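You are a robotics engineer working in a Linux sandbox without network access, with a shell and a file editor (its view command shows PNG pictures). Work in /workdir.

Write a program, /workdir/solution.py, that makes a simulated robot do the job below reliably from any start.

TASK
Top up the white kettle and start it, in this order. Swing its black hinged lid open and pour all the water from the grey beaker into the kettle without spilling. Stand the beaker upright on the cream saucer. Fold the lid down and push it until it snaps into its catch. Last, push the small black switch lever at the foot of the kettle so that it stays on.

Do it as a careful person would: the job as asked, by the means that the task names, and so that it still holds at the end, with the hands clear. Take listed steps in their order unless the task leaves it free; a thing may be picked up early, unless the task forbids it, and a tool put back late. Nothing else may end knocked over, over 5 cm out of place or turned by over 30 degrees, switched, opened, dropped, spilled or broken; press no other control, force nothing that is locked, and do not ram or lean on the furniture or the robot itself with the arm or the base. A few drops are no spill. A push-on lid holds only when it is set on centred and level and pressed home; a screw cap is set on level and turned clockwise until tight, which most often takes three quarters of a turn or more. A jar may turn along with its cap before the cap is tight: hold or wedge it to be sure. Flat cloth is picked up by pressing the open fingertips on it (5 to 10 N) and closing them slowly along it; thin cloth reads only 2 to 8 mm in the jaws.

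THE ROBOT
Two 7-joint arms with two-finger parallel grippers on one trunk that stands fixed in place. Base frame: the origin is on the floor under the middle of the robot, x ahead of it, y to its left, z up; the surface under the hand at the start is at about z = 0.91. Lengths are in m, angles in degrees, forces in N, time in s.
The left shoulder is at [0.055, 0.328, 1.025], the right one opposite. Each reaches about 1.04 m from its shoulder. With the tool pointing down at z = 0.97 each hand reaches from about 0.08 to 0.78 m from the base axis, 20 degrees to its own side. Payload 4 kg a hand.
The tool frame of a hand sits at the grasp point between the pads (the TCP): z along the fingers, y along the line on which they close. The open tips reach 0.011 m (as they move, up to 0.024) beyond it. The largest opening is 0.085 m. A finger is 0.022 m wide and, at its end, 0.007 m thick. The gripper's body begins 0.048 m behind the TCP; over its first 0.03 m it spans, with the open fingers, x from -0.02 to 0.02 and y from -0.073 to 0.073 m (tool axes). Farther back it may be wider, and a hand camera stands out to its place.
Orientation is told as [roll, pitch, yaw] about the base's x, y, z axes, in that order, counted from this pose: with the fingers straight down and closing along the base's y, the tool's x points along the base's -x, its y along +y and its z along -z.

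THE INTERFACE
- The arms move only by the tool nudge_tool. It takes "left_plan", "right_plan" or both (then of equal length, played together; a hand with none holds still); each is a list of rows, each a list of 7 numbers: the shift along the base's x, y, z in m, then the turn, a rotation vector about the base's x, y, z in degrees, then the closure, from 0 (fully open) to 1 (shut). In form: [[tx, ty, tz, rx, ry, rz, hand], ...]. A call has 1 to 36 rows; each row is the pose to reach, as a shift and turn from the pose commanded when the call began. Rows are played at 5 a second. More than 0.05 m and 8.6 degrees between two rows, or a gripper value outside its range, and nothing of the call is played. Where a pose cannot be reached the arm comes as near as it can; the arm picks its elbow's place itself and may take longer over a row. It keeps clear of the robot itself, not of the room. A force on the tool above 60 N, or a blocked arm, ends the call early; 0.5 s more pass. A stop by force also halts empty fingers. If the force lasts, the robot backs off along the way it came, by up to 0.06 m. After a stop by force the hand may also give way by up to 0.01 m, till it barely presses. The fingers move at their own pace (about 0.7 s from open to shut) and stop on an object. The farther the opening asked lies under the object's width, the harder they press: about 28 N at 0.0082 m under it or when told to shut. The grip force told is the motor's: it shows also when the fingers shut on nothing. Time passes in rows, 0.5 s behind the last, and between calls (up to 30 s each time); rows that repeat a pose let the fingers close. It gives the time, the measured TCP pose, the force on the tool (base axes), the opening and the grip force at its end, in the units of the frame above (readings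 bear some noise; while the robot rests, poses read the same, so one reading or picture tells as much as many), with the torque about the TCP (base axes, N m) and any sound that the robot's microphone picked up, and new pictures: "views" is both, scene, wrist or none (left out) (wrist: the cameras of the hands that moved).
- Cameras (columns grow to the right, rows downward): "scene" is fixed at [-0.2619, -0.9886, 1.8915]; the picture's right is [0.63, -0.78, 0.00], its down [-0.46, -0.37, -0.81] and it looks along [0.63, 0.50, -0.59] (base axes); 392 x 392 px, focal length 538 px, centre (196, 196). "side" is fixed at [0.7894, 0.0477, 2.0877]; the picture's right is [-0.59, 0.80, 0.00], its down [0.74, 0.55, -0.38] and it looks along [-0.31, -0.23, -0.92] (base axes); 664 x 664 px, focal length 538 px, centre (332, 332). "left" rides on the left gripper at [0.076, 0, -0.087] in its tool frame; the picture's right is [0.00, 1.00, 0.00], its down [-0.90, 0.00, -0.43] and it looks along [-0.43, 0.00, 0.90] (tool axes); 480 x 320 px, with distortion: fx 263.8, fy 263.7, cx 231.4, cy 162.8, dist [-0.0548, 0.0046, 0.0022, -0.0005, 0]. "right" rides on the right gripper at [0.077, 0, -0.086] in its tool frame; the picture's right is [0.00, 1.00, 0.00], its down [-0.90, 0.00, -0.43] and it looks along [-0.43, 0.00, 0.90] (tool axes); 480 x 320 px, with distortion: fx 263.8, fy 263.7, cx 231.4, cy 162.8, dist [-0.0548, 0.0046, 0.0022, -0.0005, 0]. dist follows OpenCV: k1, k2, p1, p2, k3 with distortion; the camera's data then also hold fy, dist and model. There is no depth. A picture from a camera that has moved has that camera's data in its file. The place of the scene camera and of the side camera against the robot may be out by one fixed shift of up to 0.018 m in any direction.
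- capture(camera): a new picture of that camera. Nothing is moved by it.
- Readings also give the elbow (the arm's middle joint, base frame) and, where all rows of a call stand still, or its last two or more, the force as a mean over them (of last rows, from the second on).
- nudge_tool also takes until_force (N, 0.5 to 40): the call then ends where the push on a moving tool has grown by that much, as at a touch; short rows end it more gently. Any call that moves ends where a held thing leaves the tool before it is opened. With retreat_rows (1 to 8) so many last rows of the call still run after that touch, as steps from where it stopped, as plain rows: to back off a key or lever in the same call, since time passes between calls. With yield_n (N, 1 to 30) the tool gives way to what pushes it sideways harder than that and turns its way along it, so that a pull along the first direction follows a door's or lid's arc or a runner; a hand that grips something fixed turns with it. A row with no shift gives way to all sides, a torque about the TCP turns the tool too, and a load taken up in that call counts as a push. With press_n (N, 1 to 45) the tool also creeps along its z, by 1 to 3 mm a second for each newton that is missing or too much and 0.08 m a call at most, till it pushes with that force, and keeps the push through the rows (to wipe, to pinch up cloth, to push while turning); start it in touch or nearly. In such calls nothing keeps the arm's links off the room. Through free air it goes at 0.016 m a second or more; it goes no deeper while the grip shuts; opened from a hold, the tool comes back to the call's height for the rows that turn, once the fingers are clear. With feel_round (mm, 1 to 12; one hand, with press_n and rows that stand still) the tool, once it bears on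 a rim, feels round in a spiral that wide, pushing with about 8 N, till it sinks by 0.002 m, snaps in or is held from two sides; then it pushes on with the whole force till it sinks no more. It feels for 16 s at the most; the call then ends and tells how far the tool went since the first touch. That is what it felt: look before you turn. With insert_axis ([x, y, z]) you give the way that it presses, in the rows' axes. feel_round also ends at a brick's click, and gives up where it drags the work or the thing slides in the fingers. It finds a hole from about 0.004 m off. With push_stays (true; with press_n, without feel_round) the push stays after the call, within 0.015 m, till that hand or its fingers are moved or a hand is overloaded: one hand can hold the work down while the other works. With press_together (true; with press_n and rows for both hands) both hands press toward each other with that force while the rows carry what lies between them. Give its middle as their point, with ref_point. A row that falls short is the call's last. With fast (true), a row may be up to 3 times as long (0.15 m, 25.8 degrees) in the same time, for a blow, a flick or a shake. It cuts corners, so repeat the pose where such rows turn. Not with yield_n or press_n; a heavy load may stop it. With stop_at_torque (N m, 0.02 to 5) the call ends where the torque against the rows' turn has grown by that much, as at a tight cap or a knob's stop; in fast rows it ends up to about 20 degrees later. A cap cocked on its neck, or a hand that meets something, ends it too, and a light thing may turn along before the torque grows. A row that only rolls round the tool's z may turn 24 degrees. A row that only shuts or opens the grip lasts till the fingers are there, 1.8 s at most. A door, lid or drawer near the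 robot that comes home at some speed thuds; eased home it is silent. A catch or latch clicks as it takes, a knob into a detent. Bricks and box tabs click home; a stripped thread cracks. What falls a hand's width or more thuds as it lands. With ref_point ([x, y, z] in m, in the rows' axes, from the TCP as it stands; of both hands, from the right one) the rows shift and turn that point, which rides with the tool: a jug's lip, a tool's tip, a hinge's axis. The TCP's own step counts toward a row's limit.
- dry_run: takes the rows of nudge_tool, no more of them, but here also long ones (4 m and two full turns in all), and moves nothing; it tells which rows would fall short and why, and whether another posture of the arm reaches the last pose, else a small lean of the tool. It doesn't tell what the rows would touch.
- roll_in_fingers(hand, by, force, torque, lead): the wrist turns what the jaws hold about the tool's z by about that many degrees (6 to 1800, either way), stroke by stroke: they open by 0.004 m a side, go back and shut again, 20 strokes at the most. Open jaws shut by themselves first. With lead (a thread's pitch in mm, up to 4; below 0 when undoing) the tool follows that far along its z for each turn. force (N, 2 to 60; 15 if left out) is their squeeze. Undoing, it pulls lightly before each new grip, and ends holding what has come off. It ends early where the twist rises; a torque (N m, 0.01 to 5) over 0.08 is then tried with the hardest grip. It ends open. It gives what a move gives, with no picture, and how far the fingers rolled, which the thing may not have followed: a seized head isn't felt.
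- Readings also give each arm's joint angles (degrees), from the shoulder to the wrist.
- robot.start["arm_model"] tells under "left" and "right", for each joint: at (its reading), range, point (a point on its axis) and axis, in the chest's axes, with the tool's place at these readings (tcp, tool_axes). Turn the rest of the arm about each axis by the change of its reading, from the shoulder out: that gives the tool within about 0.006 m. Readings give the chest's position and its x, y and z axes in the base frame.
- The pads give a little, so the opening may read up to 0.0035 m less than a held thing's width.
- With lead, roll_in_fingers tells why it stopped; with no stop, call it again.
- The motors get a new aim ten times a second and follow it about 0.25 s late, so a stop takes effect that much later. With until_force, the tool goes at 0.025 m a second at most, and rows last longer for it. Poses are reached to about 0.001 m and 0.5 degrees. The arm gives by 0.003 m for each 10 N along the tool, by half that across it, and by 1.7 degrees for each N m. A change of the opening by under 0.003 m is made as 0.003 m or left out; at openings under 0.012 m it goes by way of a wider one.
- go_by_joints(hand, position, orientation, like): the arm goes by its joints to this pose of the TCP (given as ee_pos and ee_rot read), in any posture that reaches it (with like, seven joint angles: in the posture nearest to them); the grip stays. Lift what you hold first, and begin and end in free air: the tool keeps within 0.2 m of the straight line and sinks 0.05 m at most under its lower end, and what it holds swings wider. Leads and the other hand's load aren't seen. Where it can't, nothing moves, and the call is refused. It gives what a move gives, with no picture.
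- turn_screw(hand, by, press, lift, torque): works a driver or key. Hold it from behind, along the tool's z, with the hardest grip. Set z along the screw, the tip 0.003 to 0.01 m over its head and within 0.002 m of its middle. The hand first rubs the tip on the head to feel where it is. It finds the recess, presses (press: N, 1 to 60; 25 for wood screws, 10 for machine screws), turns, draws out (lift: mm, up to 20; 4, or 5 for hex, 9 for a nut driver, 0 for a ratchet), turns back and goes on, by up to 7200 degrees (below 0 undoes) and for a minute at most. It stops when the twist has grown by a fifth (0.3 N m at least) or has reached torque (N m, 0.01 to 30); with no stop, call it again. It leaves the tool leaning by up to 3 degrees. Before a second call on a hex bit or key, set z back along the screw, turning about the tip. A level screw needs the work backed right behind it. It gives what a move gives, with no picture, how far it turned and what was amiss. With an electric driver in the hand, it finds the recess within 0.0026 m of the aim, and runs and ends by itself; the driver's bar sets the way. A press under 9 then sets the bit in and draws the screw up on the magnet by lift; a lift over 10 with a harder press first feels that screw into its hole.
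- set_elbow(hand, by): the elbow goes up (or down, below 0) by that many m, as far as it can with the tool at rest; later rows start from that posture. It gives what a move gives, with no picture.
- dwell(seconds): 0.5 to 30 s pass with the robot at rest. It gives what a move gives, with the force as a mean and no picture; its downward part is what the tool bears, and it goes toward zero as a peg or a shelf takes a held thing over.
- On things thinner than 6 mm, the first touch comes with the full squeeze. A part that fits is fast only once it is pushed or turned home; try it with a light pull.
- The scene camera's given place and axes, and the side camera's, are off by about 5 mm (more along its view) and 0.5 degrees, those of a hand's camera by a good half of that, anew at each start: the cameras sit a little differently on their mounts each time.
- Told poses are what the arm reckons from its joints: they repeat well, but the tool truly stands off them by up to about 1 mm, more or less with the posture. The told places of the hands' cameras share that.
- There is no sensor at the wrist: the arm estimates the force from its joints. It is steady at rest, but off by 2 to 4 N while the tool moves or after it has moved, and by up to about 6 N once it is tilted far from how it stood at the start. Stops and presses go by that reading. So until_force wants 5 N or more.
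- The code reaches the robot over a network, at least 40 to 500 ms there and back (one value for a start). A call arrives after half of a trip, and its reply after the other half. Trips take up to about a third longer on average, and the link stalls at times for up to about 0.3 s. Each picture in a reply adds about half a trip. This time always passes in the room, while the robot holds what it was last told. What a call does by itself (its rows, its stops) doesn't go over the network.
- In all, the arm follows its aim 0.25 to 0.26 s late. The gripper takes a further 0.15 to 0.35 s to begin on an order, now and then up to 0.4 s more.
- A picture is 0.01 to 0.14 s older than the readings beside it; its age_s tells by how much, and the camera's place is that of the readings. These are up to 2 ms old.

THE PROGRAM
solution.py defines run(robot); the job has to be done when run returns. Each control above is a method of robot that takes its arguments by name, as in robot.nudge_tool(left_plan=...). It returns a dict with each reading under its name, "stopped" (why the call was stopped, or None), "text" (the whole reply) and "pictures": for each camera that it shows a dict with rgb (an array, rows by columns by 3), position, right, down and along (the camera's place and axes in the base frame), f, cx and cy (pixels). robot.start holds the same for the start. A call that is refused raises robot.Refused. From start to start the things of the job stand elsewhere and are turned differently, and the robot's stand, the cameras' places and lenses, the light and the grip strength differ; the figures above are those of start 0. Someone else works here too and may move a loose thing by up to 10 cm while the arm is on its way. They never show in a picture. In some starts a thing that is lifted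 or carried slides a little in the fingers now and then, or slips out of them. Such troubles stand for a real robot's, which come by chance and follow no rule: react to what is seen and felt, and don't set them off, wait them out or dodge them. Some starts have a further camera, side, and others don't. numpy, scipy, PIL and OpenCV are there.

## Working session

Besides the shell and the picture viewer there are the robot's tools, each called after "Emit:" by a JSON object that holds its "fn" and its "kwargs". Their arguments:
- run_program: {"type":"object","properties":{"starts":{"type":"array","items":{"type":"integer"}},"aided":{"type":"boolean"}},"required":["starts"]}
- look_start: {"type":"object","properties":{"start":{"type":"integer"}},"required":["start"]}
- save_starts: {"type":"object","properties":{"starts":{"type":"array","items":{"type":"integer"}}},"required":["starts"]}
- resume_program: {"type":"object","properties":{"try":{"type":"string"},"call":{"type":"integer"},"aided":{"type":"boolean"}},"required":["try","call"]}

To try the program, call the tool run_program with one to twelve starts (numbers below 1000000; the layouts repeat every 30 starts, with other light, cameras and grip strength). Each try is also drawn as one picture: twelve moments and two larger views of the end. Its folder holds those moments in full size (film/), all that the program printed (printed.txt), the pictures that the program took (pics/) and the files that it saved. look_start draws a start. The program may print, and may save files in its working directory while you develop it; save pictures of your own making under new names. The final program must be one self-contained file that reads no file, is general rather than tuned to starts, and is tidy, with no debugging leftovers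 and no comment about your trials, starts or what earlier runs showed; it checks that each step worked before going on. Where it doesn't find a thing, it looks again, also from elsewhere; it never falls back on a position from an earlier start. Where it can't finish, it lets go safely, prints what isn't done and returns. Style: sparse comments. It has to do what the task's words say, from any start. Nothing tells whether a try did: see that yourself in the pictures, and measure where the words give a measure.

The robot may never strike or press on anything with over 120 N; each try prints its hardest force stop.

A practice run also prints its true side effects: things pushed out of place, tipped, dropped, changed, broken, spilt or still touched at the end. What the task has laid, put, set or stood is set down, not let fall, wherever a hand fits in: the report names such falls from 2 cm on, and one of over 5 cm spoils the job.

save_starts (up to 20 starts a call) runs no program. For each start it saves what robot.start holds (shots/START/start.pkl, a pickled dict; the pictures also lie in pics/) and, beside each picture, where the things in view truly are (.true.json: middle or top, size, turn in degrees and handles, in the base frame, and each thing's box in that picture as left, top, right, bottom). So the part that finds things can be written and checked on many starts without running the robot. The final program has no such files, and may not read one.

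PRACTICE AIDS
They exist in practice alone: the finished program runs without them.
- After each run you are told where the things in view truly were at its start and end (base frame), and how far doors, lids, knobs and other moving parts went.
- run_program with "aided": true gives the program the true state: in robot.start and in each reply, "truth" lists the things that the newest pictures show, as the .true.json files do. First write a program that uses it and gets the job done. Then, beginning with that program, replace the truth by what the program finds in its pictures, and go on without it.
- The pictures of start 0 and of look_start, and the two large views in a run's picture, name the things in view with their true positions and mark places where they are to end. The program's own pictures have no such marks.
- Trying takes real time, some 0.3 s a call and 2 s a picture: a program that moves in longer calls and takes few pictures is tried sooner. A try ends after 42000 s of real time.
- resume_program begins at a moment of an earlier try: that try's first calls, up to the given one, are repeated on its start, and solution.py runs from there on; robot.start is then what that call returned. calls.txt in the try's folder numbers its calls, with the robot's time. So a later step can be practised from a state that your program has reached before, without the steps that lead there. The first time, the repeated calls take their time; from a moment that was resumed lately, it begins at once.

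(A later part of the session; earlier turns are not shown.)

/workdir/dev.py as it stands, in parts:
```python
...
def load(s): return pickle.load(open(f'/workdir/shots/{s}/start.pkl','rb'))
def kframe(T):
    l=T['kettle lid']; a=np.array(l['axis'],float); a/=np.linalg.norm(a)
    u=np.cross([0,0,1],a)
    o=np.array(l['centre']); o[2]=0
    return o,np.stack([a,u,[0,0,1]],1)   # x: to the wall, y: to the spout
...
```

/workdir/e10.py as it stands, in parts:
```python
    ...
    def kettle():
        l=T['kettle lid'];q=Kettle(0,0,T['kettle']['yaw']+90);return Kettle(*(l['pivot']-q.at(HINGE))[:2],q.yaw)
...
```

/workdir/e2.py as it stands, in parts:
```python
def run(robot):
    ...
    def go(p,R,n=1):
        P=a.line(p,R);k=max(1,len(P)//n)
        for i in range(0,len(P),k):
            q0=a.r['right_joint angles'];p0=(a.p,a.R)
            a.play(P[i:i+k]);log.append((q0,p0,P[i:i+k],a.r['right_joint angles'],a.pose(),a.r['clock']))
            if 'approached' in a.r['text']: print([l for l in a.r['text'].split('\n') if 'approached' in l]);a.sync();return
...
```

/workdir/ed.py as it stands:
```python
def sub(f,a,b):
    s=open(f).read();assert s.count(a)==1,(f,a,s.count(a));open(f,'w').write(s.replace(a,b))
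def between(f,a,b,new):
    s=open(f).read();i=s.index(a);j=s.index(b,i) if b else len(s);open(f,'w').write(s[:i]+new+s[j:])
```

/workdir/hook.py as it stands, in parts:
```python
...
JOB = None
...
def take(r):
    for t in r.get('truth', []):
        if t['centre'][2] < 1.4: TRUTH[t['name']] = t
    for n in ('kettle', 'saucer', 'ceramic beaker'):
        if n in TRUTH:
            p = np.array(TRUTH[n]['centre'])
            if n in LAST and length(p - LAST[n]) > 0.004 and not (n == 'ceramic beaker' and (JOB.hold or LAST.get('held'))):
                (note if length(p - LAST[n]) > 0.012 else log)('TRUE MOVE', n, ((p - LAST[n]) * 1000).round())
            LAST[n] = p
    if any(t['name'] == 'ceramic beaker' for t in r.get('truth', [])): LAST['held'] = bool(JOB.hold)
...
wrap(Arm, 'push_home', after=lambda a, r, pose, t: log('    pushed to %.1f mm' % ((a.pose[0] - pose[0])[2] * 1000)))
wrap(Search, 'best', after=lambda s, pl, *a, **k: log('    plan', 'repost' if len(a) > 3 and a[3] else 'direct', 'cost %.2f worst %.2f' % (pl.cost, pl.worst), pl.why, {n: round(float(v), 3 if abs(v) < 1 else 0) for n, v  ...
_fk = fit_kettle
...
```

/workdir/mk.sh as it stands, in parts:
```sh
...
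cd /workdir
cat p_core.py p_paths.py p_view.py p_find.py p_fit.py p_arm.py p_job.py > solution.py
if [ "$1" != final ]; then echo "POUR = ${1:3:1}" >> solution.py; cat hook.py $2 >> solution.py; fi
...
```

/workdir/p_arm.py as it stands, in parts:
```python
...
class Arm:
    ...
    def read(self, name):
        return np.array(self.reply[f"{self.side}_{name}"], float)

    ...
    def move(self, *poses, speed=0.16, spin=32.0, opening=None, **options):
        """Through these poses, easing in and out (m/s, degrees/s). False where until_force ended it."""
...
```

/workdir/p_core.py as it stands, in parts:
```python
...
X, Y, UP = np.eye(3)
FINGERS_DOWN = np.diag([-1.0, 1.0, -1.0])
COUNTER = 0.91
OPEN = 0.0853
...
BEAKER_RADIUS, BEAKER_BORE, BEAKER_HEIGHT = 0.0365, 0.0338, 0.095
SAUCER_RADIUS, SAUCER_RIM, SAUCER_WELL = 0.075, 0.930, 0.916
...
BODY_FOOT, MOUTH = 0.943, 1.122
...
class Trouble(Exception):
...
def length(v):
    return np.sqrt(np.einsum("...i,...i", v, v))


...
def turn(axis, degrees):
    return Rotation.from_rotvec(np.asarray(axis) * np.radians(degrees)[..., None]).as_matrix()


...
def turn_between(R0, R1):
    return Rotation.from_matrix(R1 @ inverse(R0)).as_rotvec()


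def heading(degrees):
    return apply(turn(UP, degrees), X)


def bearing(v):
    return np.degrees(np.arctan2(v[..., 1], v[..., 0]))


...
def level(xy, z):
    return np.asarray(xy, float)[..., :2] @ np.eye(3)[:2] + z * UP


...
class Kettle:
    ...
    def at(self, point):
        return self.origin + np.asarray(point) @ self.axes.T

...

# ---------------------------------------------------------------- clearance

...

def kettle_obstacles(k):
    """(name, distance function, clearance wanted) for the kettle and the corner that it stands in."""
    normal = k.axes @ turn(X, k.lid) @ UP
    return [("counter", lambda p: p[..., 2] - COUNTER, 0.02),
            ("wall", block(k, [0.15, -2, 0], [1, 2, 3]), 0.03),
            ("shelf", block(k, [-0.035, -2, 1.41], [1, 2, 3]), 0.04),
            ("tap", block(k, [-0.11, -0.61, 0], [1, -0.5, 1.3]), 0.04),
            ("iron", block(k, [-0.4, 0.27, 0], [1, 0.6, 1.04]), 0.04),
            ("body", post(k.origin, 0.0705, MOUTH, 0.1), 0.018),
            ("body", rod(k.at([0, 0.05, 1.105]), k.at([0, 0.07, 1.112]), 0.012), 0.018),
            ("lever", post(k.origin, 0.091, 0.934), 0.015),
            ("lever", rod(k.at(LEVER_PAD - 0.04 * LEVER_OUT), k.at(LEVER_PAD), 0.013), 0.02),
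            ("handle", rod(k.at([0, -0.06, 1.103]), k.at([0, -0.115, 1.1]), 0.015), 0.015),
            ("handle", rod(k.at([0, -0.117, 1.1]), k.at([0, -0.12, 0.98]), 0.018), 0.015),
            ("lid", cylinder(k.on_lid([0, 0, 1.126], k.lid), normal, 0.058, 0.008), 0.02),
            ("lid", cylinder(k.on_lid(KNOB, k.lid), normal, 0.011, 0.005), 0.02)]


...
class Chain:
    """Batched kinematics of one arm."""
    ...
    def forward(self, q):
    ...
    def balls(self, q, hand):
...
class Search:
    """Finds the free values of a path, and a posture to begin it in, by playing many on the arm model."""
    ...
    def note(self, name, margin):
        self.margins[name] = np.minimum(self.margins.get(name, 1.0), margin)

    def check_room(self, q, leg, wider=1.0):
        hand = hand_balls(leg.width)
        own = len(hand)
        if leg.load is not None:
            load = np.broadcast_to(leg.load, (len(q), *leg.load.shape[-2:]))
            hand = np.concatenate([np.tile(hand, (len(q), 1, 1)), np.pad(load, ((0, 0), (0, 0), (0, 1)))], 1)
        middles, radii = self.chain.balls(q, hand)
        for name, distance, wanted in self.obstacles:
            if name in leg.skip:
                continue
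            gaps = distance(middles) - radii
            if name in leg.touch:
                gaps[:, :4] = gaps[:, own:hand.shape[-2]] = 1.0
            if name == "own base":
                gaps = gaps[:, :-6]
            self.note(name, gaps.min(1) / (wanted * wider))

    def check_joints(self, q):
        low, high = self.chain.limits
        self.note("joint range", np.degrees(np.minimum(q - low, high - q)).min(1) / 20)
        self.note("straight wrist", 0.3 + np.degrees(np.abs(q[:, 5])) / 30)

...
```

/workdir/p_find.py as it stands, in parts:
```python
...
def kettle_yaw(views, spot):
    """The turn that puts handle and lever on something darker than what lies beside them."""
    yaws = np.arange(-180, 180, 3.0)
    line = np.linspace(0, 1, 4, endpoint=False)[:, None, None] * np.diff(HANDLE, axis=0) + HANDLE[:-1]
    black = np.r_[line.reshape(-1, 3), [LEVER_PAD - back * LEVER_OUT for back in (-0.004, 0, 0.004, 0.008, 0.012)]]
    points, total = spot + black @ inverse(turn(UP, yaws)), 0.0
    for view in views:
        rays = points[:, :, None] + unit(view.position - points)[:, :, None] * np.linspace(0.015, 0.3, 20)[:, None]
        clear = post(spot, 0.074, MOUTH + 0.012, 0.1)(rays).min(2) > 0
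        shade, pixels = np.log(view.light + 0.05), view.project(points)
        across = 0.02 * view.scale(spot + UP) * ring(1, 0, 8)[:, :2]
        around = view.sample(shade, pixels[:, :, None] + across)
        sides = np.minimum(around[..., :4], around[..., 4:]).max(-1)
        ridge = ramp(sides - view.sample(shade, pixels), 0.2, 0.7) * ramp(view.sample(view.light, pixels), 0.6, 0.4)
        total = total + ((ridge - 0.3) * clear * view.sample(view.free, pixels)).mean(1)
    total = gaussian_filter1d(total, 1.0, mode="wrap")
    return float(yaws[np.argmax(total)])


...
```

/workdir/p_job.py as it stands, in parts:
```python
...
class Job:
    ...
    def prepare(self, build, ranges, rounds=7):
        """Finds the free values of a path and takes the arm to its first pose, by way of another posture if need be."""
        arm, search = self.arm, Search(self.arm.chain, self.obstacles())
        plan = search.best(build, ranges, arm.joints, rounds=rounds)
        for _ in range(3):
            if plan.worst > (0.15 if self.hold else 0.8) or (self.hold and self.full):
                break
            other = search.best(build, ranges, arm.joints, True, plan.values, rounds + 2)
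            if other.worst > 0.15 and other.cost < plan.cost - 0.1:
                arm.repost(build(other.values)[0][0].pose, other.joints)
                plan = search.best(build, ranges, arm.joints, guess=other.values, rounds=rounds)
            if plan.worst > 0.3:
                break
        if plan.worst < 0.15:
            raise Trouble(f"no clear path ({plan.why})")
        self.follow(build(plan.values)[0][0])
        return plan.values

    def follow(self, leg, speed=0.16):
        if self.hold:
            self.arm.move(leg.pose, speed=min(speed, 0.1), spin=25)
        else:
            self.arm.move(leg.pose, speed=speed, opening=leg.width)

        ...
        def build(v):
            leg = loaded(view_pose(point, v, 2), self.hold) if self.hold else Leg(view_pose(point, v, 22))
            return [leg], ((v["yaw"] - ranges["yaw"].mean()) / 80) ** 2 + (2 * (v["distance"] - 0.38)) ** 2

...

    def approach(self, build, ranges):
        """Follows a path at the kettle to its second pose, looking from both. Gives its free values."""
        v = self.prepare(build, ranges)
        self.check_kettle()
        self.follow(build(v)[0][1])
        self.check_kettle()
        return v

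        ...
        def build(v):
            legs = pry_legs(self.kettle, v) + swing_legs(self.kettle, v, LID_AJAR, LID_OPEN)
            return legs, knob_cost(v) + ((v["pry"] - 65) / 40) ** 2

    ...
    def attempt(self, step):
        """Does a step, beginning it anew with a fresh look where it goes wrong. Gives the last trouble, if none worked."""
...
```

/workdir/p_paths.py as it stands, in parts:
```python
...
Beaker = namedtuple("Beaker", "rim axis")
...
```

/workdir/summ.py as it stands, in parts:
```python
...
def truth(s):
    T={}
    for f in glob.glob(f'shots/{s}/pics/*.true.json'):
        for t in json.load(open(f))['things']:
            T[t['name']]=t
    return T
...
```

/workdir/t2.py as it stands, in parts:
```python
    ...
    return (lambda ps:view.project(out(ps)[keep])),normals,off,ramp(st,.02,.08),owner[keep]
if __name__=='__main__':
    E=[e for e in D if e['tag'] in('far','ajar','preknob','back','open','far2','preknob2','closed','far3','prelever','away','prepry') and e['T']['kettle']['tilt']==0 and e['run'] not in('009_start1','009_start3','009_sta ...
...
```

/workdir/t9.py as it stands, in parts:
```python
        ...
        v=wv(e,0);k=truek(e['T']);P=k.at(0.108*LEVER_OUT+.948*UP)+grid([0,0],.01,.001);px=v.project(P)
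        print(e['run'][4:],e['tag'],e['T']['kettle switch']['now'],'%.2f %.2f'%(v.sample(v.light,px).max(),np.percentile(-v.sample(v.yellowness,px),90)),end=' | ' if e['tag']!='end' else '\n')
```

```bash
cd /workdir && cut -c1-200 runs/016_start0/out.txt | grep -v "  pic " | sed 's/stopped in row.*/STOP/' ; grep -E "plan|repost" runs/016_start2/out.txt runs/016_start17/out.txt | cut -c15-200
```

```text
   0.0 == locate_kettle
   0.0 == visit
   0.0     plan direct cost 0.00 worst 1.00 reach {'yaw': -15.0, 'pitch': 29.0, 'distance': 0.369} [-108  -17  -81   90  -17   93 -154]
   7.9     kettle share 0.88 n 336 lid -0.6 err [-1.3  1.1  0.1 -0.8 -0.6] tilt 0
   7.9     kettle share 0.88 n 338 lid -0.7 err [-1.4  1.   0.1 -0.8 -0.7] tilt 0
   7.9     kettle share 0.76 n 327 lid 19.9 err [-1.4  1.7  0.4 -0.7 19.9] tilt 0
   7.9     kettle share 0.69 n 337 lid 45.0 err [-1.6  1.4  0.2 -0.6 45. ] tilt 0
   7.9     kettle share 0.70 n 328 lid 65.0 err [-1.6  1.5  0.2 -0.6 65. ] tilt 0
   7.9     kettle share 0.71 n 335 lid 82.0 err [-1.6  1.4  0.2 -0.6 82. ] tilt 0
   7.9     survey beaker None None saucer None bottle [ 0.053 -0.215]
   7.9 == pry_lid
   7.9     plan direct cost 44.04 worst -9.30 reach {'pry': 67.0, 'yaw': 17.0, 'pitch': 26.0} [-87   9 -87 106  58  21 -56]
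   7.9     plan repost cost 1.29 worst 0.51 swing {'pry': 35.0, 'yaw': 17.0, 'pitch': 15.0} [-30  13 -50 108 -77 -49  69]
  23.1     repost off by 3 miss 0.000 
  23.1     plan direct cost 0.39 worst 0.69 whip {'pry': 48.0, 'yaw': 1.0, 'pitch': 15.0} [-28  13 -47 108 -77 -48  69]
  27.2     kettle share 0.90 n 323 lid 1.2 err [ 0.1  2.5  0.3 -1.5  1.2] tilt 0
  30.8     kettle share 0.90 n 40 lid -0.0 err [-2.  -0.8  1.4 -0.4 -0. ] tilt 0
  37.3     send {'until_force': 7} p [ 0.796 -0.479  1.147] F [0.8 0.4 0. ] w 0.04 STOP
  37.3     touch at 1.3 mm
  50.3 == swing_lid
  50.3     plan direct cost 0.04 worst 0.95 joint range {'yaw': -1.0, 'pitch': 21.0} [ -2  27 -39  91 -83 -79  70]
  53.6     kettle share 0.83 n 329 lid 1.8 err [ 0.1  2.3 -0.1 -0.5 -1.1] tilt 0
  56.3     kettle share 0.85 n 216 lid 2.9 err [-0.3  2.   0.5 -0.5  0. ] tilt 0
  63.5     send {'until_force': 7} p [ 0.794 -0.471  1.167] F [-7.   1.6 -2.1] w 0.0235 
  77.1     kettle share 0.80 n 337 lid 82.4 err [ 0.4  1.9  0.3 -0.8  0.4] tilt 0
  77.1     kettle share 0.70 n 322 lid 3.9 err [  0.5   1.1  -0.3  -0.6 -78.1] tilt 0
  77.1     kettle share 0.68 n 297 lid 16.4 err [  0.5   1.   -0.2  -0.8 -65.6] tilt 0
  77.1     kettle share 0.65 n 306 lid 47.7 err [  0.5   1.2  -0.3  -0.6 -34.3] tilt 0
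  77.1     kettle share 0.62 n 336 lid 67.8 err [  0.5   1.2  -0.3  -0.5 -14.2] tilt 0
  77.1     kettle share 0.80 n 334 lid 82.4 err [ 0.4  1.9  0.3 -0.7  0.4] tilt 0
  77.1     survey beaker None None saucer None bottle [ 0.04  -0.217]
  77.1 == pour
  77.1 == fetch_beaker
  77.1 == visit
  77.1     plan direct cost 0.03 worst 1.00 reach {'yaw': -21.0, 'pitch': 39.0, 'distance': 0.386} [ -7  25 -46  84 -92 -80  82]
  82.7     survey beaker [1.3 1.1] z 1.0052 tilt 0.0 saucer [1.1 1. ] bottle [ 0.04  -0.217]
  82.7     plan direct cost 3.31 worst -0.45 mast {'yaw': -116.0, 'pitch': 19.0, 'set_yaw': -87.0, 'way': 26.0, 'way_end': -54.0, 'lean': 17.0, 'height': 0.045} [  -6  -28  -21  125 -152  -42  129]
  82.7     plan repost cost 0.39 worst 0.56 joint range {'yaw': -66.0, 'pitch': 21.0, 'set_yaw': -73.0, 'way': 16.0, 'way_end': -47.0, 'lean': 12.0, 'height': 0.044} [-103  -17 -153  110 -129  -96   5
 107.5     repost off by 8 miss 0.000 
 107.5     plan direct cost 0.23 worst 0.73 joint range {'yaw': -89.0, 'pitch': 15.0, 'set_yaw': -71.0, 'way': 9.0, 'way_end': -31.0, 'lean': 12.0, 'height': 0.042} [ -96  -18 -145  109 -130  -94   52
 117.5     survey beaker [ 1.9 -1.1] z 1.0039 tilt 0.0 saucer [1.1 1. ] bottle [ 0.04  -0.217]
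 120.2     survey beaker [ 0.6 -1.5] z 1.0041 tilt 0.0 saucer [1.1 1. ] bottle [ 0.04  -0.217]
 128.6     hold share 0.37 rim [30.8  0.1 -5.9] tilt 0.3 err [ 0.2 -1.2 -0.6] true tilt 0
 128.6     plan direct cost 0.17 worst 0.81 joint range {'way': 8.0, 'way_end': -33.0, 'lean': 5.0, 'height': 0.045} [-116  -36 -138  107 -136  -84   50]
 136.6     hold share 0.34 rim [30.5  0.3 -6.3] tilt 0.4 err [ 0.4 -0.5 -0. ] true tilt 1
 136.6     kettle share 0.84 n 200 lid 82.5 err [ 1.2  1.1  0.2 -1.2  0.5] tilt 0
 140.4     hold share 0.37 rim [30.6  0.3 -5.8] tilt 0.7 err [ 0.8 -0.4  0.4] true tilt 0
 140.4     kettle share 0.91 n 55 lid 83.2 err [ 4.9  1.5 -2.9 -0.   1.2] tilt 0
 140.4 dry pour: every row is in reach
 140.4     hold share 0.37 rim [30.5  0.4 -6. ] tilt 0.5 err [ 0.6 -0.2  0.3] true tilt 0
 140.4     water line 3.38
 144.6 == stand_beaker
 144.6 == visit
 144.6     plan direct cost 0.00 worst 1.00 joint range {'yaw': 3.0, 'pitch': 51.0, 'distance': 0.381} [-130  -28 -134   86 -117  -40   85]
 150.1     hold share 0.36 rim [30.5  0.2 -6. ] tilt 35.2 err [ 0.4  0.2 -0.7] true tilt 36
 150.1     survey beaker [ 54.6 -46.5] z 1.0041 tilt 0.0 saucer [0.6 0.9] bottle [ 0.039 -0.217]
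 150.1 == set_down
 150.1     plan direct cost 0.05 worst 0.78 joint range {'set_yaw': -60.0} [-108   40 -154  125 -134  -66  127]
 156.0     hold share 0.37 rim [30.8  0.3 -6.4] tilt 0.3 err [ 0.5 -0.8  0. ] true tilt 1
 162.2     send {'until_force': 7} p [ 0.58  -0.304  0.98 ] F [-0.1  2.  -0.8] w 0.0716 STOP
 162.2     touch at 0.1 mm
 168.3     survey beaker [1.3 0.4] z 1.0105 tilt 0.2 saucer [1.  1.8] bottle [ 0.039 -0.217]
 168.3     survey beaker [ 2.2 -1.3] z 1.0065 tilt 0.0 saucer [0.9 1.8] bottle [ 0.039 -0.217]
 168.3     survey beaker [1.5 0.1] z 1.0100 tilt 0.2 saucer [1.  1.7] bottle [ 0.039 -0.217]
 168.3 == shut_lid
 168.3 == swing_lid
 168.3     plan direct cost 0.14 worst 0.76 reach {'yaw': -8.0, 'pitch': 26.0} [-115  -32 -148   87 -122  -83   67]
 168.3     plan repost cost 0.02 worst 0.99 swing {'yaw': -7.0, 'pitch': 29.0} [ -96   40 -113  120  -56  -42   -1]
 176.7     repost off by 2 miss 0.001 
 176.7     plan direct cost 0.01 worst 1.00 reach {'yaw': -3.0, 'pitch': 30.0} [ -97   39 -112  120  -56  -40   -3]
 179.1     kettle share 0.84 n 315 lid 82.9 err [ 0.7  1.2  0.3 -0.3  0.9] tilt 0
 181.8     kettle share 0.95 n 255 lid 82.5 err [ 1.3  0.7 -0.1 -0.1  0.5] tilt 0
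 198.3     kettle share 0.84 n 324 lid 2.1 err [ 0.1  2.4  0.3 -0.1 -0.8] tilt 0
 198.3     kettle share 0.84 n 325 lid 2.1 err [ 0.1  2.4  0.3 -0.2 -0.8] tilt 0
 198.3     kettle share 0.84 n 326 lid 2.9 err [-0.1  2.4  0.5 -0.7  0. ] tilt 0
 198.3     kettle share 0.67 n 301 lid 45.0 err [ 0.5  2.1  0.2 -0.5 42.1] tilt 0
 198.3     kettle share 0.61 n 326 lid 62.9 err [ 0.5  2.1  0.1 -0.4 60. ] tilt 0
 198.3     kettle share 0.55 n 344 lid 79.0 err [ 0.4  2.   0.1 -0.2 76.1] tilt 0
 198.3     survey beaker [1.5 0.1] z 1.0100 tilt 0.2 saucer [1.  1.7] bottle [ 0.044 -0.219]
 198.3     plan direct cost 0.00 worst 1.00 reach {'yaw': 5.0, 'pitch': 30.0} [-10  31 -56  65 -95 -88  97]
 202.4     kettle share 0.87 n 320 lid 2.4 err [-0.2  2.5  0.1 -0.1 -0.5] tilt 0
 204.9     kettle share 0.85 n 185 lid 3.0 err [ 0.3  1.   0.3 -1.2  0.1] tilt 0
 212.4     send {'until_force': 15} p [ 0.795 -0.465  1.173] F [-0.9  1.8  1.1] w 0.0 heard: click | STOP
 212.4     pushed to 2.8 mm
 216.7     kettle share 0.91 n 317 lid -0.4 err [ 0.6  0.9 -0.3 -0.9 -0.4] tilt 0
 216.7     kettle share 0.91 n 317 lid -0.4 err [ 0.6  0.9 -0.3 -1.  -0.4] tilt 0
 216.7     kettle share 0.91 n 316 lid 1.0 err [ 0.4  1.  -0.  -1.6  1. ] tilt 0
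 216.7     kettle share 0.69 n 296 lid 44.8 err [ 0.2  2.   0.   0.2 44.8] tilt 0
 216.7     kettle share 0.64 n 308 lid 65.1 err [ 0.2  2.   0.   0.2 65.1] tilt 0
 216.7     kettle share 0.58 n 327 lid 79.9 err [ 0.2  2.   0.   0.2 79.9] tilt 0
 216.7     survey beaker [1.5 0.1] z 1.0100 tilt 0.2 saucer [1.  1.7] bottle [ 0.045 -0.219]
 216.7 == switch_on
 216.7     plan direct cost 0.21 worst 0.56 lever {'yaw': 29.0, 'pitch': 49.0, 'roll': -0.017} [-24  26 -63  75 -99 -76 101]
 216.7     plan repost cost 0.21 worst 0.56 lever {'yaw': 30.0, 'pitch': 49.0, 'roll': -0.032} [ -67   44 -117   91 -106  -83  127]
 222.3     kettle share 0.83 n 294 lid 1.0 err [-0.2  0.8 -0.  -0.4  1. ] tilt 0
 225.4     kettle share 0.73 n 261 lid 1.5 err [ 0.4  0.1 -0.2 -2.2  1.5] tilt 0
 233.3     send {'until_force': 15} p [ 0.677 -0.46   0.965] F [ 0.  -0.2  3.4] w 0.0 heard: click
 233.3     pushed to -8.2 mm
2/out.txt:   0.0     plan direct cost 0.07 worst 0.78 joint range {'yaw': 0.07, 'pitch': 28.0, 'distance': 0.401} [113 -37  64  93  34 103 134]
2/out.txt:   0.0     plan repost cost 0.01 worst 1.00 other arm {'yaw': -11.0, 'pitch': 30.0, 'distance': 0.384} [106 -49  56 107  93  74 -65]
2/out.txt:   9.4     plan direct cost 1.24 worst 0.04 reach {'pry': 70.0, 'yaw': 27.0, 'pitch': 45.0} [ 55 -16  69 107 -13  20  33]
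2/out.txt:   9.4     plan repost cost 0.17 worst 0.74 joint range {'pry': 65.0, 'yaw': 17.0, 'pitch': 41.0} [ 38  52 126  64 -79  87  16]
2/out.txt:  21.6     repost off by 5 miss 0.000 
2/out.txt:  21.6     plan direct cost 0.19 worst 0.76 joint range {'pry': 63.0, 'yaw': 19.0, 'pitch': 41.0} [ 40  50 122  64 -74  83  16]
2/out.txt:  52.5     plan direct cost 0.01 worst 0.98 joint range {'yaw': -5.0, 'pitch': 31.0} [ 44  42 108  66 -59  73  14]
2/out.txt:  83.1     plan direct cost 0.00 worst 1.00 reach {'yaw': -7.0, 'pitch': 60.0, 'distance': 0.375} [ 52  60 123  62 -52  74 -19]
2/out.txt:  88.8     plan direct cost 0.28 worst 0.72 mast {'yaw': -72.0, 'pitch': 31.0, 'set_yaw': 38.0, 'way': 6.0, 'way_end': -48.0, 'lean': 13.0, 'height': 0.047} [ 79  29 129  96 -4
2/out.txt:  88.8     plan repost cost 0.32 worst 0.65 mast {'yaw': -73.0, 'pitch': 31.0, 'set_yaw': 38.0, 'way': 5.0, 'way_end': -49.0, 'lean': 13.0, 'height': 0.046} [ 62  79 133  96 -4
2/out.txt: 123.4     plan direct cost 0.21 worst 0.83 lid {'way': 1.0, 'way_end': -49.0, 'lean': 9.0, 'height': 0.054} [ 53  82 126 105 -60  64 -12]
2/out.txt: 140.7     plan direct cost 0.02 worst 0.94 mast {'yaw': 14.0, 'pitch': 66.0, 'distance': 0.386} [ 49  66 125  58 -57  79 -24]
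2/out.txt: 146.0     plan direct cost 0.39 worst 0.37 mast {'set_yaw': -44.0} [ 82  27 136  97 -41  92  64]
2/out.txt: 166.1     plan direct cost 0.11 worst 0.74 mast {'yaw': -16.0, 'pitch': 29.0} [ 82  75 137  99 -53  73  -7]
2/out.txt: 166.1     plan repost cost 0.06 worst 0.84 mast {'yaw': -12.0, 'pitch': 28.0} [  35   62  140  117 -115   95  -21]
2/out.txt: 196.4     plan direct cost 0.01 worst 0.97 reach {'yaw': -5.0, 'pitch': 32.0} [ 42  61 119  37 -45  88 -42]
2/out.txt: 216.8     plan direct cost 0.21 worst 0.56 lever {'yaw': 29.0, 'pitch': 49.0, 'roll': -0.119} [ 49  58 119  58 -50  74 -20]
2/out.txt: 216.8     plan repost cost 0.21 worst 0.56 lever {'yaw': 30.0, 'pitch': 48.0, 'roll': -0.035} [ 68  24 111  94 -45  59  35]
17/out.txt:   0.0     plan direct cost 0.01 worst 0.97 joint range {'yaw': 4.0, 'pitch': 29.0, 'distance': 0.408} [-107  -16  -82   90  -16   92 -155]
17/out.txt:   7.6     plan direct cost 0.66 worst 0.69 reach {'pry': 40.0, 'yaw': 19.0, 'pitch': 27.0} [-152  -18 -153   80    4   22  -14]
17/out.txt:   7.6     plan repost cost 0.54 worst 0.75 reach {'pry': 40.0, 'yaw': 19.0, 'pitch': 24.0} [-139  -34 -137   63   18   33  -45]
17/out.txt:  16.3     repost off by 5 miss 0.000 
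17/out.txt:  16.3     plan direct cost 0.61 worst 0.74 beaker {'pry': 40.0, 'yaw': 21.0, 'pitch': 27.0} [-138  -35 -133   63   12   32  -42]
17/out.txt:  40.4     plan direct cost 0.05 worst 0.89 joint range {'yaw': 18.0, 'pitch': 22.0} [-139  -37 -133   59   10   37  -41]
17/out.txt:  66.4     plan direct cost 0.00 worst 1.00 reach {'yaw': -14.0, 'pitch': 53.0, 'distance': 0.383} [-129  -37 -123   66   10   33  -44]
17/out.txt:  71.2     plan direct cost 0.90 worst 0.33 straight wrist {'yaw': -10.0, 'pitch': 19.0, 'set_yaw': 66.0, 'way': 25.0, 'way_end': -24.0, 'lean': 5.0, 'height': 0.048} [-141  -
17/out.txt:  71.2     plan repost cost 0.75 worst 0.36 straight wrist {'yaw': -15.0, 'pitch': 15.0, 'set_yaw': 67.0, 'way': 27.0, 'way_end': -12.0, 'lean': 6.0, 'height': 0.06} [-122  -2
17/out.txt:  92.5     repost off by 3 miss 0.001 
17/out.txt:  92.5     plan direct cost 0.73 worst 0.37 straight wrist {'yaw': -17.0, 'pitch': 15.0, 'set_yaw': 66.0, 'way': 28.0, 'way_end': -12.0, 'lean': 5.0, 'height': 0.06} [-120  -2
17/out.txt: 110.7     plan direct cost 0.78 worst 0.35 straight wrist {'way': 27.0, 'way_end': -16.0, 'lean': 5.0, 'height': 0.056} [-133  -41 -142   96   12  -27  -34]
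17/out.txt: 125.5     plan direct cost 0.07 worst 0.75 straight wrist {'yaw': -4.0, 'pitch': 51.0, 'distance': 0.393} [-123  -41 -104   83   -7   14  -34]
17/out.txt: 131.1     plan direct cost 1.26 worst 0.18 joint range {'set_yaw': 5.0} [-19 -25 -24 120 -12  44   2]
17/out.txt: 147.8     plan direct cost 3.59 worst -0.55 mast {'yaw': -11.0, 'pitch': 25.0} [-65 -24 -74 129 -22 -14  -4]
17/out.txt: 147.8     plan repost cost 0.02 worst 1.00 other arm {'yaw': 6.0, 'pitch': 28.0} [ 30  53 -20  53 111  80 -24]
17/out.txt: 158.4     repost off by 4 miss 0.001 
17/out.txt: 158.4     plan direct cost 0.00 worst 1.00 reach {'yaw': 6.0, 'pitch': 28.0} [ 32  52 -16  54 109  78 -25]
17/out.txt: 179.9     plan direct cost 0.00 worst 1.00 reach {'yaw': 5.0, 'pitch': 30.0} [-15  29 -50  69  71  47 -58]
17/out.txt: 197.8     plan direct cost 0.21 worst 0.57 lever {'yaw': 27.0, 'pitch': 47.0, 'roll': 0.191} [-13  32 -50  62  67  51 -52]
17/out.txt: 197.8     plan repost cost 0.21 worst 0.57 lever {'yaw': 28.0, 'pitch': 48.0, 'roll': -0.044} [ 20  49 -45  25  74  93 -60]
```

```bash
cd /workdir && export OMP_NUM_THREADS=1 OPENBLAS_NUM_THREADS=1 && cat > fake.py <<'E'
"""kinematic replay of the job with true places: python3 fake.py seed starts..."""
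import sys,time,os
SRC=os.environ.get('SRC','.')
exec(''.join(open(f'{SRC}/{f}').read() for f in 'p_core.py p_paths.py p_view.py p_find.py p_fit.py p_arm.py p_job.py'.split()))
from dev import load,truth
np.set_printoptions(suppress=True,linewidth=200,precision=2)
VERB=int(os.environ.get('VERB',0))
class Fake:
    class Refused(Exception): pass
    def __init__(s,st): s.start=st;s.ch={a:Chain(st,a) for a in('left','right')};s.q={a:s.ch[a].rest.copy() for a in s.ch};s.w={a:OPEN for a in s.ch};s.reposts=0;s.rng=np.random.default_rng(1)
    def pose(s,a): p,R=s.ch[a].forward(s.q[a][None])[:2];return p[0],R[0]
    def rep(s):
        r=dict(stopped=None,text='')
        for a in s.ch:
            p,R=s.pose(a);r[a+'_ee_pos']=p;r[a+'_ee_rot']=Rotation.from_matrix(R@FINGERS_DOWN).as_euler('xyz',degrees=True);r[a+'_joint angles']=np.degrees(s.q[a]);r[a+'_grip_width']=s.w[a]
        return r
    def nudge_tool(s,left_plan=None,right_plan=None,**o):
        a='left' if left_plan else 'right';rows=np.array(left_plan or right_plan);p,R=s.pose(a);assert len(rows)<=36
        d=np.diff(np.r_[rows[:1]*0,rows],axis=0);assert length(d[:,:3]).max()<=0.05
        for r in rows: s.q[a]=s.ch[a].follow(s.q[a][None],(p+r[:3],(turn(r[3:6],1.0)@R)[None]),4)[0][0]
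        s.w[a]=OPEN*(1-rows[-1,6]) or (0.0235 if JOB.phase=='lid' else 0.0716)
        return s.rep()
    def go_by_joints(s,hand,position,orientation,like):
        R=Rotation.from_euler('xyz',orientation,degrees=True).as_matrix()@FINGERS_DOWN;s.reposts+=1
        s.q[hand]=s.ch[hand].follow((np.radians(like)+s.rng.normal(size=7)*0.08)[None],(np.array(position),R[None]),10)[0][0];return s.rep()
    def dwell(s,seconds): return s.rep()
    def dry_run(s,**k): return dict(text='')
class J(Job):
    phase='lid';seen=False
    def look(s): return True
    def check_kettle(s): pass
    def see_lid(s):
        if s.arm.clicks: s.kettle.lid=0.
    def survey(s,v):
        s.bottle=s.K.at([.05,-.217,0])
        if s.seen:
            s.saucer=s.S
            if not s.hold: s.beaker=s.B
    def kettle_guesses(s): yield s.kettle or s.K
    def fixed_views(s): return []
    def locate(s,*a): s.seen=True;s.phase='beaker';Job.locate(s,*a)
    def set_down(s,spot,*a): Job.set_down(s,spot,*a);s.B=s.beaker
    def pry_lid(s): Job.pry_lid(s);s.kettle.lid=3.
    def shut_lid(s): s.phase='lid';Job.shut_lid(s)
    def prepare(s,*a,**k):
        n=s.robot.reposts
        try: return Job.prepare(s,*a,**k)
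        finally:
            f=sys._getframe(1);name=f.f_code.co_name if f.f_code.co_name!='approach' else f.f_back.f_code.co_name
            s.rec.append((name,DIRECT[-1],s.robot.reposts-n))
            if VERB: print('   ',name,'cost %.2f worst %.2f'%(DIRECT[-1].cost,DIRECT[-1].worst),DIRECT[-1].why,{k:round(float(v),3 if abs(v)<1 else 0) for k,v in DIRECT[-1].values.items()},np.degrees(s.arm.joints).round().astype(int),'repost'*(s.robot.reposts-n))
measure_kettle=lambda v,g:g;water_line=lambda *a:0;lamp_is_lit=lambda *a:True
def fd(a,pose): a.move(pose);return 0.
def ph(a,pose,t): a.move(pose);a.clicks+=1
Arm.feel_down=fd;Arm.push_home=ph
DIRECT=[];_b=Search.best
def best(s,build,ranges,now,repost=False,*a,**k):
    r=_b(s,build,ranges,now,repost,*a,**k)
    if not repost: DIRECT.append(r)
    if VERB>1: print('       ','repost' if repost else 'direct','%.2f %.2f'%(r.cost,r.worst),r.why,np.degrees(r.joints).round().astype(int))
    return r
Search.best=best
def _ti(s,*a): Exception.__init__(s,*a);JOB.tr.append(a[0])
Trouble.__init__=_ti
def one(n,seed):
    global JOB,RANDOM
    RANDOM=np.random.default_rng(seed*100+n);st=load(n);T=truth(n);f=Fake(st);f.start={**st,**f.rep()};JOB=j=J(f);j.rec=[];j.tr=[];l=T['kettle lid'];t0=time.time()
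    j.K=Kettle(*l['centre'][:2],bearing(np.array(l['axis'])));b=level(T['ceramic beaker']['centre'],COUNTER+BEAKER_HEIGHT);j.S=level(T['saucer']['centre'],SAUCER_WELL)
    if seed>=100:
        rng=np.random.default_rng(seed*100+n)
        while True:
            db,ds=[rng.uniform(.05,.1)*heading(rng.uniform(0,360))*(seed%2==i) for i in(0,1)];lb,ls=(b+db-j.K.origin)@j.K.axes,(j.S+ds-j.K.origin)@j.K.axes
            if length(level(lb-ls,0))>.12 and length(level(lb,0))>.17 and length(level(ls,0))>.2 and -.41<lb[0]<0 and -.3<lb[1]<.07 and -.38<ls[0] and -.27<ls[1]<.06 and length(level(lb-[.06,-.217,0],0))>.09: break
        b=b+db;j.S=j.S+ds
    j.B=Beaker(b,UP)
    ok=all(not j.attempt(s) for s in(j.open_lid,j.pour,j.stand_beaker,j.shut_lid,j.switch_on))
    print(n,'OK' if ok else 'FAIL','t%.0f'%(time.time()-t0),'rep',f.reposts,' '.join(f"{a[:5]}:{p.worst:.2f}{p.why[:5].replace(' ','') if p.worst<.5 else ''}"+(f"({p.values['pry']:.0f})" if 'pry' in p.values else '') for a,p,r in j.rec if p.worst<.7 or a in('pry_lid','fetch_beaker','pour')),*j.tr,flush=True)
if __name__=='__main__':
    for n in map(int,sys.argv[2:]): one(n,int(sys.argv[1]))
E
VERB=1 python3 -m cProfile -s tottime fake.py 0 0 | head -48 | cut -c1-190
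```

```text
    visit cost 0.01 worst 1.00 reach {'yaw': -20.0, 'pitch': 29.0, 'distance': 0.385} [-88  10 -96 104  64  33 -65] 
    pry_lid cost 0.48 worst 0.60 whip {'pry': 48.0, 'yaw': 1.0, 'pitch': 15.0} [ -2  26 -37  90 -85 -77  72] repost
    swing_lid cost 0.05 worst 0.95 whip {'yaw': -2.0, 'pitch': 20.0} [  2  24 -31  81 -96 -75  79] 
    visit cost 0.02 worst 0.93 joint range {'yaw': -16.0, 'pitch': 38.0, 'distance': 0.397} [  -1  -32  -13  126 -156  -40  139] 
    fetch_beaker cost 0.25 worst 0.69 joint range {'yaw': -64.0, 'pitch': 29.0, 'set_yaw': -67.0, 'way': 12.0, 'way_end': -49.0, 'lean': 18.0, 'height': 0.044} [  44   10  -18  109 -131 -103
    pour cost 0.13 worst 0.82 lid {'way': 29.0, 'way_end': -60.0, 'lean': 25.0, 'height': 0.03} [  18   23   -8   78 -114  -65   92] 
    visit cost 0.01 worst 0.99 joint range {'yaw': -4.0, 'pitch': 49.0, 'distance': 0.411} [  29  -34   -5  125 -154  -57  134] 
    set_down cost 0.02 worst 0.88 reach {'set_yaw': -47.0} [  12   26  -30  107 -101  -77   53] 
    swing_lid cost 0.06 worst 0.94 whip {'yaw': -3.0, 'pitch': 19.0} [-11   0 -11 126 -45 -39 -47] 
    shut_lid cost 0.00 worst 0.98 whip {'yaw': 6.0, 'pitch': 29.0} [  17   16    2   77 -123  -58  106] 
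    switch_on cost 0.24 worst 0.55 lever {'yaw': 14.0, 'pitch': 51.0, 'roll': 0.017} [   3    7   -1   83 -155  -59  138] 
0 OK t48 rep 2 pry_l:0.60(48) fetch:0.69 pour:0.82 switc:0.55
         9225684 function calls (9184406 primitive calls) in 48.327 seconds

   Ordered by: internal time

   ncalls  tottime  percall  cumtime  percall filename:lineno(function)
    46485    7.403    0.000   10.051    0.000 <string>:119(distance)
   268733    6.967    0.000    6.967    0.000 {method 'reduce' of 'numpy.ufunc' objects}
    23475    6.932    0.000    7.570    0.000 <string>:180(forward)
    28931    4.472    0.000    5.985    0.000 <string>:105(distance)
   113715    4.095    0.000    4.095    0.000 {built-in method numpy._core._multiarray_umath.c_einsum}
    22333    4.053    0.000   10.869    0.000 <string>:126(distance)
    25576    2.199    0.000    4.332    0.000 <string>:61(turn_between)
     5626    1.290    0.000   12.100    0.002 <string>:190(follow)
     5211    1.091    0.000   32.698    0.006 <string>:225(check_room)
    17710    0.841    0.000    1.013    0.000 _linalg.py:382(solve)
     5211    0.814    0.000    2.875    0.001 <string>:201(balls)
    78304    0.787    0.000    3.640    0.000 <string>:40(length)
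    25708    0.620    0.000    1.090    0.000 numeric.py:2373(isclose)
    25708    0.456    0.000    0.569    0.000 _linalg.py:2380(det)
    17810    0.436    0.000    1.037    0.000 numeric.py:1556(cross)
    93841    0.355    0.000    0.355    0.000 _methods.py:98(_clip)
   231296    0.342    0.000    0.466    0.000 _twodim_base_impl.py:176(eye)
      118    0.205    0.002   45.729    0.388 <string>:256(play)
   106860    0.191    0.000    0.295    0.000 numeric.py:1420(normalize_axis_tuple)
   123444    0.176    0.000    0.209    0.000 <string>:222(note)
    26002    0.166    0.000    0.308    0.000 _shape_base_impl.py:1211(tile)
    53430    0.148    0.000    0.508    0.000 numeric.py:1482(moveaxis)
   104501    0.140    0.000    0.448    0.000 fromnumeric.py:89(_wrapreduction_any_all)
     5562    0.133    0.000    1.333    0.000 <string>:78(blend)
     6022    0.124    0.000    0.173    0.000 _index_tricks_impl.py:344(__getitem__)
   137730    0.123    0.000    0.123    0.000 {built-in method numpy.array}
     2511    0.118    0.000    0.140    0.000 _arraypad_impl.py:85(_pad_simple)
    93841    0.108    0.000    0.583    0.000 fromnumeric.py:2241(clip)
    11115    0.108    0.000    0.143    0.000 _stride_tricks_impl.py:340(_broadcast_to)
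   172794    0.097    0.000    0.575    0.000 fromnumeric.py:51(_wrapfunc)
     9623    0.082    0.000    0.083    0.000 <string>:49(turn)
```

```bash
cd /workdir && export OMP_NUM_THREADS=1 OPENBLAS_NUM_THREADS=1 && python3 - <<'E'
from ed import *
between('p_core.py','# ---------------------------------------------------------------- clearance','def kettle_obstacles','''# ---------------------------------------------------------------- clearance: distances of points, given as columns

def norm(columns):
    return np.sqrt((columns * columns).sum(0))


def cylinder(middle, axis, radius, half, taper=0.0):
    def distance(p):
        d = p - middle[:, None]
        h = axis @ d
        out, end = norm(d - np.outer(axis, h)) - radius + taper * np.clip(h, -half, half), np.abs(h) - half
        return np.minimum(np.maximum(out, end), 0) + norm(np.maximum([out, end], 0))
    return distance


def post(xy, radius, top, taper=0.0):
    return cylinder(level(xy, (top + COUNTER) / 2), UP, radius, (top - COUNTER) / 2, taper)


def rod(a, b, radius):
    def distance(p):
        d = p - a[:, None]
        return norm(d - np.outer(b - a, np.clip((b - a) @ d / length(b - a) ** 2, 0, 1))) - radius
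    return distance


def block(kettle, low, high):
    def distance(p):
        local = kettle.axes.T @ (p - kettle.origin[:, None])
        out = np.maximum(np.c_[low] - local, local - np.c_[high])
        return np.minimum(out.max(0), 0) + norm(np.maximum(out, 0))
    return distance


''')
sub('p_core.py','lambda p: p[..., 2] - COUNTER','lambda p: p[2] - COUNTER')
between('p_core.py','        middles, radii = self.chain.balls(q, hand)','    def check_joints','''        middles, radii = self.chain.balls(q, hand)
        columns = middles.T.reshape(3, -1)
        for name, distance, wanted in self.obstacles:
            if name in leg.skip:
                continue
            gaps = distance(columns).reshape(len(radii), -1) - radii[:, None]
            if name in leg.touch:
                gaps[:4] = gaps[own:hand.shape[-2]] = 1.0
            if name == "own base":
                gaps = gaps[:-6]
            self.note(name, gaps.min(0) / (wanted * wider))

''')
sub('p_find.py','''        clear = post(spot, 0.074, MOUTH + 0.012, 0.1)(rays).min(2) > 0''','''        clear = post(spot, 0.074, MOUTH + 0.012, 0.1)(rays.reshape(-1, 3).T).reshape(rays.shape[:3]).min(2) > 0''')
E
python3 -m cProfile -s tottime fake.py 0 0 | head -18 | cut -c1-190
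(python3 fake.py 1 $(seq 0 2 29) > f_a.txt 2>&1 &) ; python3 fake.py 1 $(seq 1 2 29) > f_b.txt 2>&1; sleep 20; sort -n f_a.txt f_b.txt | cut -c1-200
```

```text
0 OK t33 rep 2 pry_l:0.60(48) fetch:0.69 pour:0.82 switc:0.55
         10683255 function calls (10642054 primitive calls) in 33.610 seconds

   Ordered by: internal time

   ncalls  tottime  percall  cumtime  percall filename:lineno(function)
    23475    7.119    0.000    7.751    0.000 <string>:183(forward)
    25576    2.192    0.000    4.264    0.000 <string>:61(turn_between)
    46485    2.168    0.000    4.618    0.000 <string>:122(distance)
    28931    2.159    0.000    4.031    0.000 <string>:109(distance)
    22333    2.132    0.000    3.316    0.000 <string>:129(distance)
   126680    1.715    0.000    2.558    0.000 <string>:104(norm)
   395391    1.699    0.000    1.699    0.000 {method 'reduce' of 'numpy.ufunc' objects}
     5211    1.608    0.000   17.904    0.003 <string>:228(check_room)
    75416    1.390    0.000    1.443    0.000 numeric.py:910(outer)
     5626    1.314    0.000   12.364    0.002 <string>:193(follow)
     5211    0.863    0.000    2.967    0.001 <string>:204(balls)
    17710    0.856    0.000    1.032    0.000 _linalg.py:382(solve)
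0 OK t30 rep 2 pry_l:0.46strai(57) fetch:0.47strai pour:0.48strai switc:0.56
1 OK t32 rep 4 pry_l:0.51(56) fetch:0.87 pour:0.90 set_d:0.51 switc:0.57
2 OK t30 rep 3 pry_l:0.74(65) fetch:0.98 pour:1.00 visit:0.33strai switc:0.56
3 OK t30 rep 3 pry_l:0.45strai(51) fetch:0.88 pour:0.95 visit:0.31mast set_d:0.17joint switc:0.55
4 OK t25 rep 2 pry_l:0.64(49) fetch:0.82 pour:0.80 switc:0.55
5 OK t26 rep 2 pry_l:0.45strai(57) swing:0.56 fetch:0.50 pour:0.58 set_d:0.53 switc:0.56
6 OK t31 rep 5 pry_l:0.53(70) fetch:0.87 pour:0.97 visit:0.37strai switc:0.57
7 OK t28 rep 4 pry_l:0.53(70) fetch:0.78 pour:0.78 switc:0.55
8 OK t30 rep 4 pry_l:0.40strai(41) fetch:0.75 pour:0.74 switc:0.56
9 OK t27 rep 3 pry_l:0.55(50) swing:0.66 fetch:0.84 pour:0.87 switc:0.52
10 OK t26 rep 2 pry_l:0.90(50) fetch:0.91 pour:0.90 switc:0.56
11 OK t28 rep 5 pry_l:0.83(64) fetch:0.95 pour:0.96 switc:0.56
12 OK t18 rep 1 pry_l:0.89(51) fetch:0.98 pour:0.94 switc:0.48lever
13 OK t22 rep 3 pry_l:0.74(63) fetch:0.74 pour:0.76 switc:0.59
14 OK t29 rep 4 pry_l:0.76(48) fetch:0.82 pour:0.97 switc:0.52
15 OK t27 rep 4 pry_l:0.78(65) fetch:0.74 pour:0.73 switc:0.57
16 OK t23 rep 3 pry_l:0.42strai(43) fetch:0.49lid pour:0.65 switc:0.56
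17 OK t25 rep 3 pry_l:0.72(40) fetch:1.00 pour:0.99 switc:0.57
18 OK t27 rep 3 pry_l:0.45strai(57) fetch:0.88 pour:0.92 switc:0.53
19 OK t28 rep 3 pry_l:0.41strai(50) fetch:0.93 pour:0.89 visit:0.50 set_d:0.59 swing:0.50strai switc:0.56
20 OK t39 rep 3 pry_l:-105.79reach(35) pry_l:-106.11reach(35) pry_l:-106.70reach(35) pry_l:0.83(40) fetch:0.90 pour:0.88 switc:0.57 no clear path (reach) no clear path (reach) no clear path (reach)
21 OK t25 rep 4 pry_l:0.76(64) fetch:0.81 pour:0.80 switc:0.47beake
22 OK t24 rep 3 pry_l:0.80(52) fetch:0.84 pour:0.83 set_d:0.52 switc:0.56
23 OK t26 rep 4 pry_l:0.82(64) fetch:0.89 pour:0.89 switc:0.56
24 OK t24 rep 3 pry_l:0.76(64) fetch:0.70 pour:0.76 switc:0.52
25 OK t25 rep 3 pry_l:0.67(42) fetch:0.75 pour:0.90 set_d:0.57 swing:0.51 switc:0.57
26 OK t31 rep 6 pry_l:0.41strai(64) fetch:0.79 pour:0.81 switc:0.55
27 OK t24 rep 2 pry_l:0.38strai(70) fetch:0.91 pour:0.89 switc:0.54
29 OK t21 rep 2 pry_l:0.75(61) fetch:0.74 pour:0.77 switc:0.55
```

```bash
cd /workdir && export OMP_NUM_THREADS=1 OPENBLAS_NUM_THREADS=1 && python3 - <<'E'
from ed import *
sub('p_job.py','''        plan = search.best(build, ranges, arm.joints, rounds=rounds)
        for _ in range(3):
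            if plan.worst > (0.15 if self.hold else 0.8) or (self.hold and self.full):
                break
''','''        plan = search.best(build, ranges, arm.joints, rounds=rounds)
        if not self.hold and length(turn_between(arm.pose[1], build(plan.values)[0][0].pose[1])) > 2.0:
            plan = plan._replace(cost=plan.cost + 0.3, worst=min(plan.worst, 0.7))
        for _ in range(3):
            if plan.worst > (0.15 if self.hold else 0.8) or (self.hold and self.full):
                break
''')
E
cat > fk.sh <<'E'
#!/bin/bash
export OMP_NUM_THREADS=1 OPENBLAS_NUM_THREADS=1
python3 fake.py $1 $(seq 0 2 29) > f_a.txt 2>&1 &
python3 fake.py $1 $(seq 1 2 29) > f_b.txt 2>&1; wait; sort -n f_a.txt f_b.txt | cut -c1-200
E
chmod +x fk.sh; ./fk.sh 1
```

```text
0 OK t21 rep 3 pry_l:0.53(51) swing:0.65 fetch:0.50strai pour:0.57 set_d:0.62 switc:0.56
1 OK t24 rep 5 pry_l:0.49strai(56) fetch:0.46lid pour:0.47lid set_d:0.67 switc:0.57
2 OK t22 rep 4 pry_l:0.54(70) fetch:0.91 pour:0.92 switc:0.53
3 OK t19 rep 3 pry_l:0.46strai(54) fetch:0.56 pour:0.52 set_d:0.39joint swing:0.65 switc:0.54
4 OK t18 rep 3 pry_l:0.46strai(57) fetch:0.92 pour:0.92 set_d:0.63 switc:0.53
5 OK t22 rep 5 pry_l:0.41strai(42) fetch:0.64 pour:0.92 visit:0.45mast switc:0.57
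6 OK t21 rep 5 pry_l:0.53(70) fetch:0.87 pour:0.97 visit:0.37strai switc:0.57
7 OK t22 rep 5 pry_l:0.53(70) fetch:0.78 pour:0.78 switc:0.56
8 OK t27 rep 6 pry_l:0.40strai(68) fetch:0.85 pour:0.85 set_d:0.28reach switc:0.54
9 OK t27 rep 4 pry_l:0.66(48) swing:0.65 fetch:0.84 pour:0.91 switc:0.53
10 OK t28 rep 5 pry_l:0.47strai(55) fetch:0.98 pour:1.00 visit:0.40strai switc:0.55
11 OK t27 rep 5 pry_l:0.83(64) fetch:0.95 pour:0.96 switc:0.56
12 OK t28 rep 5 pry_l:0.48strai(55) fetch:0.96 pour:0.94 visit:0.31mast set_d:0.16reach switc:0.48lever
13 OK t21 rep 3 pry_l:0.74(63) fetch:0.74 pour:0.76 switc:0.59
14 OK t26 rep 4 pry_l:0.76(48) fetch:0.82 pour:0.97 switc:0.52
15 OK t25 rep 4 pry_l:0.78(65) fetch:0.74 pour:0.73 switc:0.57
16 OK t25 rep 4 pry_l:0.44strai(62) fetch:0.66 pour:0.68 switc:0.56
17 OK t19 rep 1 pry_l:0.74(40) fetch:0.72 pour:0.66 switc:0.57
18 OK t28 rep 5 pry_l:0.41strai(42) fetch:0.97 pour:0.97 switc:0.56
19 OK t28 rep 5 pry_l:0.42strai(53) fetch:0.96 pour:0.92 visit:0.69 switc:0.56
20 OK t20 rep 3 pry_l:0.74(40) fetch:0.47strai pour:0.83 switc:0.57
21 OK t24 rep 4 pry_l:0.76(64) fetch:0.81 pour:0.80 switc:0.47beake
22 OK t24 rep 3 pry_l:0.80(52) fetch:0.84 pour:0.83 set_d:0.52 switc:0.56
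23 OK t26 rep 4 pry_l:0.82(64) fetch:0.89 pour:0.89 switc:0.56
24 OK t24 rep 3 pry_l:0.76(64) fetch:0.70 pour:0.76 switc:0.52
25 OK t23 rep 4 pry_l:0.48strai(56) swing:0.66 fetch:0.67 pour:0.69 switc:0.57
26 OK t30 rep 6 pry_l:0.41strai(64) fetch:0.79 pour:0.81 switc:0.55
27 OK t21 rep 3 pry_l:0.40strai(54) fetch:0.69 pour:0.84 switc:0.57
28 OK t28 rep 5 pry_l:0.41strai(43) fetch:0.75 pour:0.71 set_d:0.57 switc:0.56
29 OK t21 rep 2 pry_l:0.75(61) fetch:0.74 pour:0.77 switc:0.55
```

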